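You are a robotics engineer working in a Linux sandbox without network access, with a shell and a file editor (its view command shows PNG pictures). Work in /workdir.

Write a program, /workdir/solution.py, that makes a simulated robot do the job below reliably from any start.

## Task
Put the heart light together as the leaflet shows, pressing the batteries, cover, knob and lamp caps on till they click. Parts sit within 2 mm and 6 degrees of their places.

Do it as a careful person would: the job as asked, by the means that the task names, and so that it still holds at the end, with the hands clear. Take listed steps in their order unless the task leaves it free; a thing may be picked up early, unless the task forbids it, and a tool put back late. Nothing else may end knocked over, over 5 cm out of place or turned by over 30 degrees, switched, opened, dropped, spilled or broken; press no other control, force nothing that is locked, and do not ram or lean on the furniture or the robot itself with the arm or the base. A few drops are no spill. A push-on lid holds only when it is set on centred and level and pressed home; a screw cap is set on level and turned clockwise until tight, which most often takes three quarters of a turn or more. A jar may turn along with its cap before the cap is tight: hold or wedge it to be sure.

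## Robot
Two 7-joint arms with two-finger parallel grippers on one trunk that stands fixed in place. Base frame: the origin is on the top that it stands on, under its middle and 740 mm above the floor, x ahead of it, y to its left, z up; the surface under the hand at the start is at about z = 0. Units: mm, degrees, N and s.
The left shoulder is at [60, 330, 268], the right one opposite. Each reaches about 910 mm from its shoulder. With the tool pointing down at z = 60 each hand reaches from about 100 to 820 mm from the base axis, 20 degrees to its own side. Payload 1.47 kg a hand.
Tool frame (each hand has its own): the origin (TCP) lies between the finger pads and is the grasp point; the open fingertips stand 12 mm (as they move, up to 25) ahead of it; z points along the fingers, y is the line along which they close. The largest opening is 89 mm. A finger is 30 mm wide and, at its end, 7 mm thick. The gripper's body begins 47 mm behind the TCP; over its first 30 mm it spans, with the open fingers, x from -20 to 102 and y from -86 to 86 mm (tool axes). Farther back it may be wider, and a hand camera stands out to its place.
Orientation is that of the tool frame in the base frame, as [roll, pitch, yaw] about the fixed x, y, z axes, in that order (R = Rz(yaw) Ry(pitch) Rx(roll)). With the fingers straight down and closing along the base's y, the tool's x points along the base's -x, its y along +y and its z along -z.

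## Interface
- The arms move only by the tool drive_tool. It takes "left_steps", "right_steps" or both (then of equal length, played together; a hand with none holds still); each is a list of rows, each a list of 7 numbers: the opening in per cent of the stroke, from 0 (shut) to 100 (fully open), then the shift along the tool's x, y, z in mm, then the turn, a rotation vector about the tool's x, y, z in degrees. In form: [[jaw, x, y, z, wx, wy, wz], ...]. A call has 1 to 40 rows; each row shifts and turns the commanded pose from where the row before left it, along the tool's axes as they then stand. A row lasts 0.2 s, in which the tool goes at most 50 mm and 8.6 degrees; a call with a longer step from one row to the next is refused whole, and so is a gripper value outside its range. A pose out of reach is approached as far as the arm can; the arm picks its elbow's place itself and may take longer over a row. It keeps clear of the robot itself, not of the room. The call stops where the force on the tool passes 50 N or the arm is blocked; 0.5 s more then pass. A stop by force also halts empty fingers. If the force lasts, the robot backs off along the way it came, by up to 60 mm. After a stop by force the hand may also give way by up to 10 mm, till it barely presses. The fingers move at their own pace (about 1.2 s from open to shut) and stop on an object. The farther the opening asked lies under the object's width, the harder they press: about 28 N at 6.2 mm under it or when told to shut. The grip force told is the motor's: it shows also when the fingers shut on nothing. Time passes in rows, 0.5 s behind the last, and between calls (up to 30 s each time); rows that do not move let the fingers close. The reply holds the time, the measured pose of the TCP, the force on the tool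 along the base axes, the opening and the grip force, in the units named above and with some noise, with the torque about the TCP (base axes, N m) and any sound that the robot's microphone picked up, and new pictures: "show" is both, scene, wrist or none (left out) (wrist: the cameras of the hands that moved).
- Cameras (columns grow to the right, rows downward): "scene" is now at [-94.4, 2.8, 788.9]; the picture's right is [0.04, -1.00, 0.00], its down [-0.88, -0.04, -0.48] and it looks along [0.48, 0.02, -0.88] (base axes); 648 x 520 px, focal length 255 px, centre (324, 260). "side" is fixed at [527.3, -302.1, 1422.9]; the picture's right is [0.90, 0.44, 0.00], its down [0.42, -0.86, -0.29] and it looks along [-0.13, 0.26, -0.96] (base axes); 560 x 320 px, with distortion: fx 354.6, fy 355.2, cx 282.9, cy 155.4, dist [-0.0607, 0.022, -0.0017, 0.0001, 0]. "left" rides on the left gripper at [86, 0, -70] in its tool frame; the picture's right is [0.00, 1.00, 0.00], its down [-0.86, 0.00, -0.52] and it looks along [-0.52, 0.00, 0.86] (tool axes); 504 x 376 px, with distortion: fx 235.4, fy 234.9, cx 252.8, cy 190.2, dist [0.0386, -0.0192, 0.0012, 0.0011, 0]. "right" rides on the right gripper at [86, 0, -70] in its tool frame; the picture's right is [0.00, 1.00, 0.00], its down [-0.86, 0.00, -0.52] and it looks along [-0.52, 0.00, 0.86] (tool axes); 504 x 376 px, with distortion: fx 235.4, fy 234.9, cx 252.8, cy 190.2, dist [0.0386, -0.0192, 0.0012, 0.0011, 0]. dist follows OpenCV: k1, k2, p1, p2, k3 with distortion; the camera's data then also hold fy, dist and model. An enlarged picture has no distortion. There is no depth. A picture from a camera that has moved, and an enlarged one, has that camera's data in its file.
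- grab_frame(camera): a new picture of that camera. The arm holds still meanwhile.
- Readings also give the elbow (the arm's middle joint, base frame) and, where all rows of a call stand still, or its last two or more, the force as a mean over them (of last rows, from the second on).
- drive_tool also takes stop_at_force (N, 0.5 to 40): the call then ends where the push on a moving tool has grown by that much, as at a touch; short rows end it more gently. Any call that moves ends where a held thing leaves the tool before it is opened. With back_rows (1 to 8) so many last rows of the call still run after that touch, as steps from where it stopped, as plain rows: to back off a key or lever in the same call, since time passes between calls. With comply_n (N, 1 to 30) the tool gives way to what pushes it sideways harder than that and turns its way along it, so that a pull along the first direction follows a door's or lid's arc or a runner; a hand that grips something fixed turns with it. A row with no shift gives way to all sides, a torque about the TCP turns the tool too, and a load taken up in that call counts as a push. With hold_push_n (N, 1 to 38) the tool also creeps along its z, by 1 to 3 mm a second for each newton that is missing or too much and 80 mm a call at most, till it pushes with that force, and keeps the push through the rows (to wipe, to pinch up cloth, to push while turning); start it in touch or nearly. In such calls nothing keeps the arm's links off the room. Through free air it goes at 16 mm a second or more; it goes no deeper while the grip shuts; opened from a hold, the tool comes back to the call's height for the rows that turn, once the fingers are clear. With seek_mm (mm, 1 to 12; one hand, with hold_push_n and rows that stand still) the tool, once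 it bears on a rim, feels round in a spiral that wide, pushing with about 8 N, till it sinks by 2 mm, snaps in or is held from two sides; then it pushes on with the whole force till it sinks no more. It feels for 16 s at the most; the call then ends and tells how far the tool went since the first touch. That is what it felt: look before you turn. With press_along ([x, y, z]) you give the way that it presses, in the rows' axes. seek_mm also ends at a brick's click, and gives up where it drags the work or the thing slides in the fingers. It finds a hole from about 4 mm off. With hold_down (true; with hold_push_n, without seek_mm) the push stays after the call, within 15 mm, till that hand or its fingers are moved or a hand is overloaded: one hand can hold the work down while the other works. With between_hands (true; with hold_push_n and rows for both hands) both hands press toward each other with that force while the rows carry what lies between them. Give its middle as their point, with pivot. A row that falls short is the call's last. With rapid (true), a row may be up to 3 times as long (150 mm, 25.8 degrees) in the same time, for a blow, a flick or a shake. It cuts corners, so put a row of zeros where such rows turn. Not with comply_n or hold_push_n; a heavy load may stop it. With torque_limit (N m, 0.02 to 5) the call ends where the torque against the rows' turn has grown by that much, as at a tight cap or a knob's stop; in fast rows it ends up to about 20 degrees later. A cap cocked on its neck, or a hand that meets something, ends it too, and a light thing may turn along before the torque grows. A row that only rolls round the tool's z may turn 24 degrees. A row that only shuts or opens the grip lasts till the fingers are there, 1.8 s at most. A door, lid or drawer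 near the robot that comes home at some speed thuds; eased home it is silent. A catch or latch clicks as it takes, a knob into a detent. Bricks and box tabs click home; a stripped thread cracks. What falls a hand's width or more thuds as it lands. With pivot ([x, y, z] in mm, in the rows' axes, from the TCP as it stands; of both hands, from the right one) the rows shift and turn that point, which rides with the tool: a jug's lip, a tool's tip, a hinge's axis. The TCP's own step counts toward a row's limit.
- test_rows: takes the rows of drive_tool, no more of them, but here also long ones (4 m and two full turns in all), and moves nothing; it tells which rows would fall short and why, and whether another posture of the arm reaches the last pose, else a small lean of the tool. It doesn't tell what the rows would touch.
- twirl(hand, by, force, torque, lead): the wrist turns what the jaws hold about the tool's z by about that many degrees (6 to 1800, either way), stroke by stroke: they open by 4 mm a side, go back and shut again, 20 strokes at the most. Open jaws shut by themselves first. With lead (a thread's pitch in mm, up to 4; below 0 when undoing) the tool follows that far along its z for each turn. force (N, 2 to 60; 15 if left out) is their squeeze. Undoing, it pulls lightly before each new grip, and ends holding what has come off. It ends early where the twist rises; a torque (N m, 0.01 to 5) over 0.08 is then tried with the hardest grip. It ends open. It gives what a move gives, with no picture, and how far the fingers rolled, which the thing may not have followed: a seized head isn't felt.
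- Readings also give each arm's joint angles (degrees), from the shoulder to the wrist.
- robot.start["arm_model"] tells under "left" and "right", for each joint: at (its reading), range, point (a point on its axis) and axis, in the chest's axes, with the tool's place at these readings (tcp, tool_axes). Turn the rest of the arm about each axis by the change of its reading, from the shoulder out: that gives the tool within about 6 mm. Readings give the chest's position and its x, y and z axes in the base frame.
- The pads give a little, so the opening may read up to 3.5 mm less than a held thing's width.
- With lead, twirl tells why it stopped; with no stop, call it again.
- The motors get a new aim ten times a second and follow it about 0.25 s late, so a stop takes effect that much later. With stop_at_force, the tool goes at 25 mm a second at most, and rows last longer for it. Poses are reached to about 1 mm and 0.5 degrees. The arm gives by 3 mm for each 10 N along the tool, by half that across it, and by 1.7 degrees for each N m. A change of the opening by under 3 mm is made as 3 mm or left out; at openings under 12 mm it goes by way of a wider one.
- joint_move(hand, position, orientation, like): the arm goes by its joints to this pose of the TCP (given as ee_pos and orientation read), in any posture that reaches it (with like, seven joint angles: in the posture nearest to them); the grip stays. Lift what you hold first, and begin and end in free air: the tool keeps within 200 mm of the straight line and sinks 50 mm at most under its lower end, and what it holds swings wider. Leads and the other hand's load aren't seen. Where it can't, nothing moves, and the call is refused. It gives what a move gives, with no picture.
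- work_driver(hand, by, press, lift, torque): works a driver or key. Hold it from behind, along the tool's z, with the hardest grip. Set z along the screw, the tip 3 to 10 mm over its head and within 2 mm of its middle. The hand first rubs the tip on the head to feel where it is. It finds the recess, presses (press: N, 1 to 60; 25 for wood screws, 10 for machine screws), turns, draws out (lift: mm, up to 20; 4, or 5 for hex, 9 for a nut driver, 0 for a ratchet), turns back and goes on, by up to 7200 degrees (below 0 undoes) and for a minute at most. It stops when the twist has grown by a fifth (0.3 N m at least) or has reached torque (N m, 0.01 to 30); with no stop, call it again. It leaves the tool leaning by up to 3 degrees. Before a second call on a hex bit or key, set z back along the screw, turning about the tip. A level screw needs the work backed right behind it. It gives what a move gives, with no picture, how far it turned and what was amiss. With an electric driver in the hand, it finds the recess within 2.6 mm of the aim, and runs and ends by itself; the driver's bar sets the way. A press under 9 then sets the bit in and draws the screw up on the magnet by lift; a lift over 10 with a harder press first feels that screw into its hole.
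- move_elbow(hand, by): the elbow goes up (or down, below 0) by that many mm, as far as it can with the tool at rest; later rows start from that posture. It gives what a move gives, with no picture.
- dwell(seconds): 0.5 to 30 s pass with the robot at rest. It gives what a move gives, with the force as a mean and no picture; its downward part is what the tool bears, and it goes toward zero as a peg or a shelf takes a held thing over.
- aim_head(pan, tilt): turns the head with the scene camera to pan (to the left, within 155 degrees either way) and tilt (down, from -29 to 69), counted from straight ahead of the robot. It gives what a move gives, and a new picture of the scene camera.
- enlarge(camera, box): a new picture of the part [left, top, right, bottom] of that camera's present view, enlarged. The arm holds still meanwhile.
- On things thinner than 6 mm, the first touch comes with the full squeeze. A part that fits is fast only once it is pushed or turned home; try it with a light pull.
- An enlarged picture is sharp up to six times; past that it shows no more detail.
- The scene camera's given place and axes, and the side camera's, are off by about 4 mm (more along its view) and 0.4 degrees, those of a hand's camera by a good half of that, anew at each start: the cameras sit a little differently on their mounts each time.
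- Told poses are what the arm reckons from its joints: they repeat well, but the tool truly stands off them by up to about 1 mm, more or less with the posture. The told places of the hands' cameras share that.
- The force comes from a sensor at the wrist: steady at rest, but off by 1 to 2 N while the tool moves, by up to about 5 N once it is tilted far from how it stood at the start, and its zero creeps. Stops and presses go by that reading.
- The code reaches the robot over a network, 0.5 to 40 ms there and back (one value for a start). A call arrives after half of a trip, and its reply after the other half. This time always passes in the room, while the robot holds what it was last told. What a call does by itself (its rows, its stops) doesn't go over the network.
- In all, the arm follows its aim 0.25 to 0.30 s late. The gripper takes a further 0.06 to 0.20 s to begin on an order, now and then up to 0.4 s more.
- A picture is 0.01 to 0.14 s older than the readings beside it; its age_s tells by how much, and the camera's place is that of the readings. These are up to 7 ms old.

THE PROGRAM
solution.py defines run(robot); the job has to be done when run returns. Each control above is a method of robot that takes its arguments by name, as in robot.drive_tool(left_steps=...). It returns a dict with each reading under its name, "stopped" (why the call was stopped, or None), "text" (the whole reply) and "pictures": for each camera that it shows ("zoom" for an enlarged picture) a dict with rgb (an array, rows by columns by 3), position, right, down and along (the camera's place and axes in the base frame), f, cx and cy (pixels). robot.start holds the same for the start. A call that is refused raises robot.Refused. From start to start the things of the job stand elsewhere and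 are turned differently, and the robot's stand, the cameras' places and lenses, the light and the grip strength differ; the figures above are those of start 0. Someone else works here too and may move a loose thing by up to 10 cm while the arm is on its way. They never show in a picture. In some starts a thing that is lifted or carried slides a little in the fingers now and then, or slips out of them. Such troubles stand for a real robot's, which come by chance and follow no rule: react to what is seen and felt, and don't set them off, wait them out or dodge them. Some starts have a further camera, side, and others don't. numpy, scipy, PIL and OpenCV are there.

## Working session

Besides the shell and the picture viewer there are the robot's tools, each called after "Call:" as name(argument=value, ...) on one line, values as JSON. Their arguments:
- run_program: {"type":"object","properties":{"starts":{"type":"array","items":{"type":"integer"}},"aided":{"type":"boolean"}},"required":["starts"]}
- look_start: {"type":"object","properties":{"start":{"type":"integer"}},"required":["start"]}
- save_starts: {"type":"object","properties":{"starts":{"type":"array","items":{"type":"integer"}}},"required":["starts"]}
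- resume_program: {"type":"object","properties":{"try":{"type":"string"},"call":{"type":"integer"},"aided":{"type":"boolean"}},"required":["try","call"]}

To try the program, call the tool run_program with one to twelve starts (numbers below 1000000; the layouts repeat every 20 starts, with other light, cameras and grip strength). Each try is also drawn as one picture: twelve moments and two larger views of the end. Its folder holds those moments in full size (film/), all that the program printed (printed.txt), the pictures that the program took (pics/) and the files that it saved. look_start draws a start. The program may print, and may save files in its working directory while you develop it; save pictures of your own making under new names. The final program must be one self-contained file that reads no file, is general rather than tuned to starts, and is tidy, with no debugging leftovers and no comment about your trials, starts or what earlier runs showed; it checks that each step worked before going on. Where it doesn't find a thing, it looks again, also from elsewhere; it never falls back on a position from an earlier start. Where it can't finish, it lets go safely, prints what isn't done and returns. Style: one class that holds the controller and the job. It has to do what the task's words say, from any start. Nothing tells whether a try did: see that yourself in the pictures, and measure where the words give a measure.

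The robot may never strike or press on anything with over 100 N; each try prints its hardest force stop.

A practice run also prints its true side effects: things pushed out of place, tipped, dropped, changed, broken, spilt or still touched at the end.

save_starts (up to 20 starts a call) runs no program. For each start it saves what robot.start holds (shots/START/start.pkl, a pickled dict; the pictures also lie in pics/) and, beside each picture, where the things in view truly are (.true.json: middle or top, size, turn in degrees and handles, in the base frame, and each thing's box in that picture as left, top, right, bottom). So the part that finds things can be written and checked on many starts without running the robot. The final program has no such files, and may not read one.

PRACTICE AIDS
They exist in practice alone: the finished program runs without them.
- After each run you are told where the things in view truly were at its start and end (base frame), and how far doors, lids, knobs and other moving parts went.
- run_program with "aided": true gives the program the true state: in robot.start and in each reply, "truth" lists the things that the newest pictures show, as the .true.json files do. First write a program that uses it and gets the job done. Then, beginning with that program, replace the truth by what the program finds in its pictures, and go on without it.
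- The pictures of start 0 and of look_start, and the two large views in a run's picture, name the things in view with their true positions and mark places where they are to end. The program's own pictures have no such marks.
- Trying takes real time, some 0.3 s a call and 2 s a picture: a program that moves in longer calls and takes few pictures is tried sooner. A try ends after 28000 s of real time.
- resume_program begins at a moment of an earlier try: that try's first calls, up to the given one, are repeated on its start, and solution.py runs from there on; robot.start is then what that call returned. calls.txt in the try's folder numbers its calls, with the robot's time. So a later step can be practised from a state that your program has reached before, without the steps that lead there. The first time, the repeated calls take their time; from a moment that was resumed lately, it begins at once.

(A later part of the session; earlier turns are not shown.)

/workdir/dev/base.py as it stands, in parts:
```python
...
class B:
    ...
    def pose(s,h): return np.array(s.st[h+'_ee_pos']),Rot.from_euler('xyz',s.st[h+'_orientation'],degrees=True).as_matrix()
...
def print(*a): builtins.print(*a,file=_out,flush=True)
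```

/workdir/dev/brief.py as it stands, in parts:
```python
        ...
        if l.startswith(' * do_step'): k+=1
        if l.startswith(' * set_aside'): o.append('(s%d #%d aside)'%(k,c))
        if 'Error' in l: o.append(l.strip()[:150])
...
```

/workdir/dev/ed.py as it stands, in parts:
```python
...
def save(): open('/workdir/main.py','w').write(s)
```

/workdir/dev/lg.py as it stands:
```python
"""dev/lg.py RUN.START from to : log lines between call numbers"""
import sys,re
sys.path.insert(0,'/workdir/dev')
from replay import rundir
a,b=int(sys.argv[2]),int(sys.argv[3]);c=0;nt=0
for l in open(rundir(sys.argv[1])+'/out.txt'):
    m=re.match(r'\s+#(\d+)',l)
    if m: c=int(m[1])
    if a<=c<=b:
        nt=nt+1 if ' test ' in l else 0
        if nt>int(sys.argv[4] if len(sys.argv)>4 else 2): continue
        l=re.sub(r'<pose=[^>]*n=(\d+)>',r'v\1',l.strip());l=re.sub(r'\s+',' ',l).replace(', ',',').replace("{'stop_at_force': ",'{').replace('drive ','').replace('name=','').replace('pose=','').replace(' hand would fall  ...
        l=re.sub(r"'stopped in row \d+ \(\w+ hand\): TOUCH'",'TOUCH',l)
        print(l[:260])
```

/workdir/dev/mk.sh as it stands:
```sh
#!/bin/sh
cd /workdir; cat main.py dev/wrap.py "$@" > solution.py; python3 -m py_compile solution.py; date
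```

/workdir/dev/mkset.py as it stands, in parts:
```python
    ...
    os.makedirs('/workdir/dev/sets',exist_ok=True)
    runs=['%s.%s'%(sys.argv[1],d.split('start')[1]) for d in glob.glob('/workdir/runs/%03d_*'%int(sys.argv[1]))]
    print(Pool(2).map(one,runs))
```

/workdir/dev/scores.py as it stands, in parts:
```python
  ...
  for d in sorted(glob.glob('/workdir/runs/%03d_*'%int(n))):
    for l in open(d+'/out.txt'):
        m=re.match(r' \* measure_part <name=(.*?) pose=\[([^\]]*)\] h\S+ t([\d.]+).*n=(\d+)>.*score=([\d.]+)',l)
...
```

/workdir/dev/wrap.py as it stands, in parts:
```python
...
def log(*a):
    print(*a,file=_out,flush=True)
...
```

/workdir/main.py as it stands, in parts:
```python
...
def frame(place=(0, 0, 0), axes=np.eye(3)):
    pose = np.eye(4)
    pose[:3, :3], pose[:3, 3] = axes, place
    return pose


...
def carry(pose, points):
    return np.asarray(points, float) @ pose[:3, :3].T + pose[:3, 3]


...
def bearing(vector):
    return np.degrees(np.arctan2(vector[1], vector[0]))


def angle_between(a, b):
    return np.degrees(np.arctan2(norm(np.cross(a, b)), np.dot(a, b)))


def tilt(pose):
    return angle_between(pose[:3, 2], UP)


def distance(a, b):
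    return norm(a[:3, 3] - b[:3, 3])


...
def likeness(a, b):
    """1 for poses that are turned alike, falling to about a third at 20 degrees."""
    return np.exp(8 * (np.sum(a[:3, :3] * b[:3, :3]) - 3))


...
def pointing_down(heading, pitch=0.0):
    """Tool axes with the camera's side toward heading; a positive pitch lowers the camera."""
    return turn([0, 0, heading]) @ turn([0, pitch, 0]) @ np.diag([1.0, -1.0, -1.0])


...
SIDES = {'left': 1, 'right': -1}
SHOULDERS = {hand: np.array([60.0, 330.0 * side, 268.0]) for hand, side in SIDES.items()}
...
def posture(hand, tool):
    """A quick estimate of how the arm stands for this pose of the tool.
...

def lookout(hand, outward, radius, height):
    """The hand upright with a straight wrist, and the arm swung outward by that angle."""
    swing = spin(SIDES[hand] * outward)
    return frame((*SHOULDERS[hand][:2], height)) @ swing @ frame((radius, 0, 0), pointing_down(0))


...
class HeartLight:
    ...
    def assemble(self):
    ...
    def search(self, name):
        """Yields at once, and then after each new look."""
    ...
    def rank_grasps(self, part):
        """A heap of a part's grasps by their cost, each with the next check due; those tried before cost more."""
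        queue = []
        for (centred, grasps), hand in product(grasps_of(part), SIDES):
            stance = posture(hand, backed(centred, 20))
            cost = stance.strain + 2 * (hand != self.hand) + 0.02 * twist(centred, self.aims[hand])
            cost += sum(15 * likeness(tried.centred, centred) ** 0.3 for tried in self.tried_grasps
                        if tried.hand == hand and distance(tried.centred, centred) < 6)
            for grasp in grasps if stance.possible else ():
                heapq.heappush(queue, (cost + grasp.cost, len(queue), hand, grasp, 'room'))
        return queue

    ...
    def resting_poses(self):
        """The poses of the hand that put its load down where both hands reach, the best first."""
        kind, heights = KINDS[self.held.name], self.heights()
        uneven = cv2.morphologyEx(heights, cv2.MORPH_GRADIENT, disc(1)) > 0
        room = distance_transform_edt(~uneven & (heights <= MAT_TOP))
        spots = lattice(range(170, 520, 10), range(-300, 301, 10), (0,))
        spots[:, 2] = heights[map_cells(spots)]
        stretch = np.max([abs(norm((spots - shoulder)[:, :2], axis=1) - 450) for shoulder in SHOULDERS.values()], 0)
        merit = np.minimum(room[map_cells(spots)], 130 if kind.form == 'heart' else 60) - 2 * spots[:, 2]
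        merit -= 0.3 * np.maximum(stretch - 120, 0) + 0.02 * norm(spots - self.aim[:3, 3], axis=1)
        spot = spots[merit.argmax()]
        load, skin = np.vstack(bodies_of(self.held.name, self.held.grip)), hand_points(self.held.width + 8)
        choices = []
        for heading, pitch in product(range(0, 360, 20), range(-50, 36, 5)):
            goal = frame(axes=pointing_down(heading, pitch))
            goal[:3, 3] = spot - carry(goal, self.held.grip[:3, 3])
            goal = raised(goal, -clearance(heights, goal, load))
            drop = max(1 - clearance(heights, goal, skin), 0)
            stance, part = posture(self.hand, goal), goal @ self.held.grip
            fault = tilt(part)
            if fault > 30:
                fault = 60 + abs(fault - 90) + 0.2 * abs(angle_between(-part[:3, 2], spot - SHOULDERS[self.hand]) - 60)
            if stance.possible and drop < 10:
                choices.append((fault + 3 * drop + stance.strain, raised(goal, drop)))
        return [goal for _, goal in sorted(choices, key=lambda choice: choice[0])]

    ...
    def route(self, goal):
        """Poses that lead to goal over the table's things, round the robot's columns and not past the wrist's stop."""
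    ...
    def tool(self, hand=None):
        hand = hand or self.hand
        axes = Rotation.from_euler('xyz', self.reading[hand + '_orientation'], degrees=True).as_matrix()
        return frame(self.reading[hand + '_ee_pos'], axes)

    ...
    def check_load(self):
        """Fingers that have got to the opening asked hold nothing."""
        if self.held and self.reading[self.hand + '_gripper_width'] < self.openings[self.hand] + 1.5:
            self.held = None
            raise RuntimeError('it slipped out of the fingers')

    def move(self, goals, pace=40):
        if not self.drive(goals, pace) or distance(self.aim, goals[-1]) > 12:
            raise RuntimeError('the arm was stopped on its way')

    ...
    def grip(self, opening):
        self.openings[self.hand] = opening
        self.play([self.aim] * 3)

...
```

View /workdir/v/a.png

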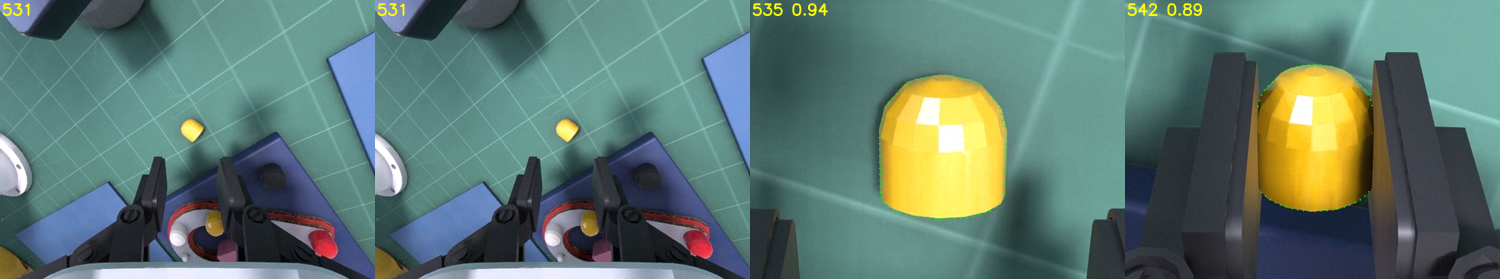

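```bash
cd /workdir; cat > dev/asides.py <<'E'
"""dev/asides.py RUN... : tilt before pick, at release and as found again for each set_aside"""
import sys,re,glob
for run in sys.argv[1:]:
  for d in sorted(glob.glob('/workdir/runs/%03d_*'%int(run))):
    L=open(d+'/out.txt').read().split('\n');o=[];last=None
    P=r'name=([a-z ]+) pose=\[ *([-\d.]+) +([-\d.]+) +([-\d.]+) *\] h[-\d.]+ t([\d.]+)'
    for i,l in enumerate(L):
        if l.startswith(' * pick'): last=re.search(P,l)
        if l.startswith(' * set_aside'):
            f=next((re.search(P,m) for m in L[i:] if m.startswith(' * find ')),None)
            p=next((re.search(P,m) for m in L[i:] if m.startswith(' * pick')),None)
            if f and p: o.append('%s %d>%d>%d@%d,%d'%(last[1][:3],float(last[5]),float(f[5]),float(p[5]),float(f[2]),float(f[3])))
    print(d[-11:].replace('_start','.'),' | '.join(o[:9]))
E
python3 dev/asides.py 16 17 19
```

```text
016.11 bat 0>3>0@180,20 | red 83>5>0@190,-20 | whi 0>0>0@200,-30 | yel 0>0>0@199,-29 | yel 0>2>0@179,20
016.12 red 0>1>0@239,50 | yel 0>11>0@241,19
016.13 red 0>1>0@170,-10 | yel 0>2>0@170,9
016.14 bat 0>1>0@310,259 | yel 88>8>0@349,160
016.15 red 0>1>0@200,30
016.16 bat 0>0>0@220,39 | red 0>2>0@220,39
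016.17 red 0>1>0@200,29 | whi 0>1>0@200,29 | whi 0>1>0@200,-29 | yel 0>0>0@200,29 | yel 0>0>0@200,-30
016.18 whi 0>1>0@199,30 | yel 25>13>0@210,30
016.19 red 0>1>0@169,9 | yel 0>0>0@170,10
/016.2 red 90>20>0@330,140 | whi 0>3>0@410,-19 | whi 0>3>0@409,-30 | whi 0>0>0@330,140 | yel 0>0>0@409,-19 | yel 0>1>0@350,160
/016.4 
/016.9 yel 21>0>0@200,19
017.20 red 0>1>0@219,39 | whi 0>2>0@219,39 | whi 0>0>0@221,39
017.21 bat 0>0>0@169,9
017.22 red 90>13>0@330,140 | whi 0>1>0@329,140 | whi 0>3>0@409,10 | yel 0>0>0@409,20 | yel 0>2>0@409,9 | yel 0>1>0@330,140
017.23 red 87>17>0@170,19 | red 0>1>0@169,20 | whi 0>2>0@170,10 | yel 0>1>0@170,10
017.25 whi 87>26>0@199,-29
017.26 whi 0>2>0@170,-10 | whi 0>1>0@168,-19 | whi 0>0>0@170,-21 | whi 0>14>0@170,-19 | yel 0>0>0@169,-20
017.28 whi 26>6>0@190,-19 | yel 0>1>0@180,20
017.29 yel 18>0>0@200,19 | yel 0>3>0@229,-40
017.30 yel 97>10>87@220,-39 | yel 87>25>0@220,-40
017.34 bat 0>1>0@280,69 | yel 88>3>0@350,160
017.37 kno 88>24>0@178,-20 | red 0>1>0@200,30 | whi 176>110>87@190,-20 | whi 87>18>0@189,-19 | yel 0>1>0@200,29 | yel 0>2>0@199,-29
017.39 red 0>0>0@170,0
019.24 
019.27 
019.31 bat 0>10>0@200,20 | red 85>5>0@190,-19 | yel 0>1>0@179,19
019.32 red 0>1>0@240,50
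019.33 red 0>2>0@170,-19 | yel 0>1>0@169,19 | yel 0>1>0@170,10
019.35 
019.36 
019.38 red 0>0>0@179,19 | yel 24>5>0@210,30 | yel 0>2>0@199,29
019.41 bat 0>14>0@169,-10 | bat 0>6>1@170,9 | yel 0>2>0@180,19
019.42 red 93>13>0@329,139 | whi 0>1>0@330,139 | whi 0>0>0@329,140 | whi 0>2>0@329,139 | yel 0>1>0@349,159 | yel 0>0>0@340,139 | yel 0>0>0@341,140 | yel 0>1>0@340,140
019.46 bat 0>0>0@170,-19 | whi 0>2>0@170,-11 | yel 161>93>88@169,-10 | yel 88>87>87@169,-20 | yel 87>87>87@170,-19 | yel 87>91>87@170,-20 | yel 87>88>87@170,-9 | yel 87>87>85@169,-10 | yel 85>88>87@169,-20
019.54 bat 0>0>0@310,259 | yel 0>2>0@320,79 | yel 88>18>11@350,160
```

```bash
cd /workdir; python3 dev/lg.py 19.33 358 372 3 | grep -v 'take_stock\|loose' | cut -c1-210; python3 dev/lg.py 19.41 380 460 0 | grep  'choose\|!\|{5}' | cut -c1-200 | sed 's/choose_grasp.*->//' | head -40
```

```text
#358 525.0 r [293.8,-56.1,84.7] [-179.8,0.2,-136.9] F [0.2,-0.3,0.1] w 0.0 22.3 q [-76,10,124,150,-14,36,-162]
#359 527.3 r {3} [294.1,-55.6,78.1] [-179.8,0.1,-136.9] F [0.0,-0.1,0.8] w 0.0 21.5 q [-74,8,123,150,-13,34,-163] [TOUCH]
#360 529.0 r [293.9,-55.7,77.3] [-179.9,0.6,-137.0] F [-0.2,-1.1,13.6] w 0.0 21.8 q [-74,8,123,150,-13,34,-163]
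#361 530.8 r [293.7,-56.2,76.3] [-179.9,0.6,-136.6] F [-0.4,-3.4,28.7] w 0.0 22.2 q [-74,8,122,151,-13,33,-163] ['heard: snap']
#362 532.5 r [293.9,-56.0,77.9] [-179.8,0.2,-136.5] F [0.0,-0.3,-0.1] w 0.0 22.2 q [-74,8,122,150,-13,34,-163]
* bear_down [ 0.2 -0.3 0.1] -> None
#363 533.5 r [293.7,-55.9,89.1] [-179.8,0.2,-136.5] F [-0.1,-0.2,0.0] w 0.0 21.6 q [-75,11,123,149,-16,37,-161]
* press_home white cap [35.80,-37.94,42.70] -> None
* set_in [35.80,-37.94,42.70] -> True
* do_step white cap [35.80,-37.94,42.70] -> None
* find white cap [78.54,51.55,42.70] -> <white cap [ 73.11 212.38 10. ] h90.0 t0.0>
#364 test right: row 14,15 (row 14: the arm would meet the robot's body; short by 19.0 mm and 6.0 degrees; no clear posture reaches the last pose from here; it does with the tool turned b
#365 test right: row 14 (row 14: the arm would meet the robot's body; short by 22.0 mm and 0.0 degrees; another posture of the arm reaches the last pose)
* choose_grasp <white cap [ 73.11 212.38 10. ] h90.0 t0.0> [78.54,51.55,42.70] -> <tool=[ 73.11 212.38 28.98] h-135.0 t180.0 direct=True cost=1.17 hand=right>
#368 537.5 r [95.2,181.1,102.6] [-179.9,-0.1,176.8] F [-1.6,0.0,-0.1] w 36.7 0.0 q [-57,-21,140,116,18,48,-103] ['stops so far: 1',"stopped in row 13 (right hand): the arm was blocked (arm near the robot's body
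! pick the arm was stopped on its way
#369 538.3 r [99.5,179.8,102.8] [-179.9,0.0,176.6] F [0.0,-0.2,0.1] w 36.7 0.1 q [-57,-21,140,116,18,47,-104] ['stops so far: 1']
#371 540.1 r [100.0,179.4,190.2] [-179.9,0.0,176.6] F [0.0,-0.2,0.1] w 36.7 0.1 q [-52,-13,134,111,11,59,-99] ['stops so far: 1']
* find white cap [78.54,51.55,42.70] -> <white cap [ 75.04 207.7 10. ] h180.0 t0.0>
*  <tool=[265.55 280.98 34.98] h90.0 t180.0 direct=True cost=1.17 hand=right>
*  <tool=[264.34 280.49 35.21] h93.4 t180.0 direct=True cost=1.17 hand=right>
*  <tool=[264.51 280.38 34.98] h93.4 t180.0 direct=True cost=1.17 hand=right>
#396 582.8 r {5} [264.8,280.5,34.8] [180.0,0.1,93.6] F [0.3,0.2,-0.1] w 36.7 0.1 q [45,53,36,79,-34,58,-3]
#404 593.2 r {5} [405.6,-162.7,75.8] [179.9,-0.2,53.5] F [-0.1,-0.1,-0.6] w 20.9 27.8 q [-9,0,35,146,0,34,-28]
*  <tool=[ 267.66 -378.74 34.98] h15.0 t180.0 direct=True cost=1.17 hand=right>
*  <tool=[ 269.48 -381.17 35.23] h3.4 t180.0 direct=True cost=1.17 hand=right>
*  <tool=[ 269.44 -381.15 35.21] h3.4 t180.0 direct=True cost=1.17 hand=right>
#424 621.4 r {5} [269.3,-381.3,35.7] [180.0,0.0,3.3] F [-0.2,0.2,-0.6] w 36.7 0.0 q [-21,-26,12,179,12,27,-24]
#432 632.0 r {5} [315.8,-47.9,75.6] [-179.8,0.1,143.3] F [-0.1,0.1,-0.4] w 20.9 27.8 q [26,0,21,146,0,34,-95]
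*  <tool=[ 234.1 -429.29 34.98] h-15.0 t180.0 direct=True cost=1.17 hand=right>
*  <tool=[ 234.35 -429.52 35.23] h-11.6 t180.0 direct=True cost=1.17 hand=right>
*  <tool=[ 234.07 -429.79 34.98] h-11.6 t180.0 direct=True cost=1.17 hand=right>
#453 662.0 r {5} [234.6,-429.8,55.4] [-180.0,0.1,-11.6] F [0.3,0.1,-0.3] w 36.7 0.2 q [-43,-40,23,181,23,39,-32]
! pick the fingers met something on their way down
*  <tool=[ 233.06 -429.66 34.98] h30.0 t180.0 direct=True cost=1.17 hand=right>
*  <tool=[ 234.14 -430.14 35.13] h-11.6 t180.0 direct=True cost=1.17 hand=right>
```

```bash
cd /workdir; cat > e_tmp.py <<'E'
from dev.ed import *
rep("""            cost += sum(15 * likeness(tried.centred, centred) ** 0.3 for tried in self.tried_grasps
                        if tried.hand == hand and distance(tried.centred, centred) < 6)
""","""            for tried in self.tried_grasps:
                if tried.hand == hand and distance(tried.centred, centred) < 6:
                    cost += 12 * likeness(tried.centred, centred) ** 0.3 + 8 * (tilt(inv(tried.centred) @ centred) < 5)
""")
rep("""        spot = spots[merit.argmax()]
""","""        merit -= sum(15 * (norm(spots - tried.centred[:3, 3], axis=1) < 60) for tried in self.tried_grasps)
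        spot = spots[merit.argmax()]
""")
rep("""            fault = tilt(part)
            if fault > 30:
                fault = 60 + abs(fault - 90) + 0.2 * abs(angle_between(-part[:3, 2], spot - SHOULDERS[self.hand]) - 60)
""","""            fault = tilt(part) if tilt(part) < 32 else 60 + abs(tilt(part) - 90) + strain_to_right(part)
""")
rep("""def lookout(hand,""",'''def strain_to_right(pose):
    """How hard it is to come at a part that lies on its side from its top's end, so as to stand it up."""
    tools = [frame(pose[:3, 3], pointing_down(bearing(pitch * pose[:3, 2]), pitch)) for pitch in (34, -40)]
    return min(posture(hand, tool).strain for hand in SIDES for tool in tools)


def lookout(hand,''')
save()
E
python3 e_tmp.py; awk 'length>120' main.py; cat dev/x_press.py | head -30; ls dev
```

```text
def _job(robot):
    h='right'
    def go(d,n=1,**k):
        R=Rotation.from_euler('xyz',go.r[h+'_orientation'],degrees=True).as_matrix()
        v=R.T@np.array(d,float)/n
        go.r=r=robot.drive_tool(**{h+'_steps':[[0,*v,0,0,0]]*n+[[0]*7]*4},**k)
        print(np.round(d,1),r[h+'_ee_pos'],r[h+'_orientation'],r[h+'_ft_force'],r.get('heard'),r['stopped'])
        return r
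    go.r=robot.start
    go((0,0,-5),3)
    go((0,0,-13),6)
    for i in range(6):
        go((-1.6,-1.2,0),1)
    for i in range(3):
        go((-1.6,-1.2,-3),1)
    go((14.4,10.8,30),8)
asides.py
base.py
bias.py
brief.py
core.py
e1.py
e2.py
e3.py
e4.py
e5.py
e6.py
ed.py
final.py
g1.py
g2.py
g3.py
g4.py
g5.py
lg.py
main_012.py
main_016.py
main_017.py
mk.sh
mkset.py
mont.py
mount0.pkl
replay.py
scores.py
sets
sets.py
show.py
t1.py
tr.py
wrap.py
x_press.py
x_reach.py
x_survey.py
```

```bash
cd /workdir; python3 dev/lg.py 17.20 99 106 0 | grep -v 'loose' | cut -c1-330; python3 dev/lg.py 17.37 184 190 0 | grep -v loose| cut -c1-330
```

```text
#99 144.6 l {5} [412.6,222.5,37.6] [-179.9,0.1,-41.7] F [0.2,-0.3,0.0] w 50.0 0.0 q [-123,-4,141,149,6,26,-29]
#100 146.3 l [412.6,222.5,37.6] [-179.9,0.1,-41.7] F [0.0,-0.3,0.0] w 34.0 18.5 q [-123,-4,141,149,6,26,-29]
#101 147.7 l {6} [412.4,222.2,47.8] [-180.0,0.1,-41.7] F [0.1,-0.5,-0.6] w 34.0 18.3 q [-122,-2,139,149,3,28,-27]
#102 148.6 l [411.9,222.3,70.3] [-180.0,0.1,-41.8] F [0.2,-0.2,-0.7] w 34.0 18.9 q [-121,2,138,149,-3,33,-22]
* pick <red heart [420.23 285.55 19.28] h-90.0 t0.0> [0,0,27] -> True
grip [-36.21 -52.12 18.47] z [-0. -0. -1.] x [ 0.66 0.75 -0. ]
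#104 150.6 l [404.4,119.0,77.2] [-179.9,0.0,-41.6] F [0.5,-0.4,-0.3] w 30.4 0.0 q [-110,-3,141,141,3,35,-12] ['stopped in row 6 (left hand): the held thing left the tool; the commanded pose is now the measured one']
! line_up it slipped out of the fingers
! set_in it slipped out of the fingers
#105 151.4 l [404.3,119.2,77.0] [-179.9,0.1,-41.6] F [0.3,-0.4,-0.4] w 30.4 0.1 q [-110,-3,141,141,3,35,-12]
#184 276.4 r {5} [418.7,-449.8,34.3] [-179.9,0.1,3.5] F [0.1,-0.2,0.0] w 38.1 0.1 q [-133,-13,118,147,25,29,-40]
#185 278.2 r [418.7,-449.8,34.3] [-179.9,0.1,3.5] F [0.3,-0.4,-0.1] w 21.6 28.1 q [-133,-13,118,147,25,29,-40]
#186 279.5 r {6} [418.8,-449.8,44.7] [-179.9,0.0,3.6] F [0.2,-0.1,-0.4] w 21.6 27.6 q [-129,-10,113,147,20,30,-36]
#187 280.7 r [418.2,-449.8,74.0] [-179.9,0.0,3.6] F [0.0,0.0,-0.3] w 21.6 27.9 q [-118,6,99,147,-11,34,-13]
* pick <knob [ 418.16 -450.24 14. ] h63.4 t0.0> [88,-77.80,32.70] -> True
grip [-0.53 0.44 20.3 ] z [-0. -0. -1.] x [ 0.77 0.64 -0. ]
#189 284.0 r [326.2,-184.9,74.4] [-179.9,0.0,47.4] F [0.0,-0.1,-0.3] w 0.0 22.3 q [-110,20,135,160,-24,36,-1] ['stopped in row 13 (right hand): the held thing left the tool; the commanded pose is now the measured one']
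! line_up it slipped out of the fingers
! set_in it slipped out of the fingers
#190 284.8 r [326.3,-184.9,74.4] [-179.9,-0.1,47.4] F [0.1,-0.1,-0.1] w 0.0 23.1 q [-110,20,135,160,-24,36,-1]
```

```bash
cd /workdir; cat > dev/x_drop.py <<'E'
def _job(robot):
    rng=np.random.default_rng(int(abs(robot.start['pictures']['scene']['f']*1000+robot.start['left_ee_pos'][0]*77)))
    todo={int(rng.integers(0,2)),int(rng.integers(2,4)),4 if rng.random()<.6 else 5,*map(int,rng.choice(range(6,16),2,replace=False))}
    log('DROPS',todo)
    class J(HeartLight):
        def travel(self,goal):
            k=len(self.fitted)
            if self.held and k in todo and norm(goal[:2,3]-self.board[:2,3])<130:
                todo.discard(k);route=self.route(goal)
                self.move(route[:max(1,int(len(route)*rng.uniform(.45,.95)))])
                was=self.openings[self.hand];self.grip(self.held.width+8);self.grip(was)
                log('DROP',self.held.name,'board frame',carry(inv(self.board),(self.tool()@self.held.grip)[:3,3]))
                self.check_load()
            super().travel(goal)
    J(robot).assemble()
E
sh dev/mk.sh dev/x_drop.py
```

```text
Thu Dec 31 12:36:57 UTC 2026
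```

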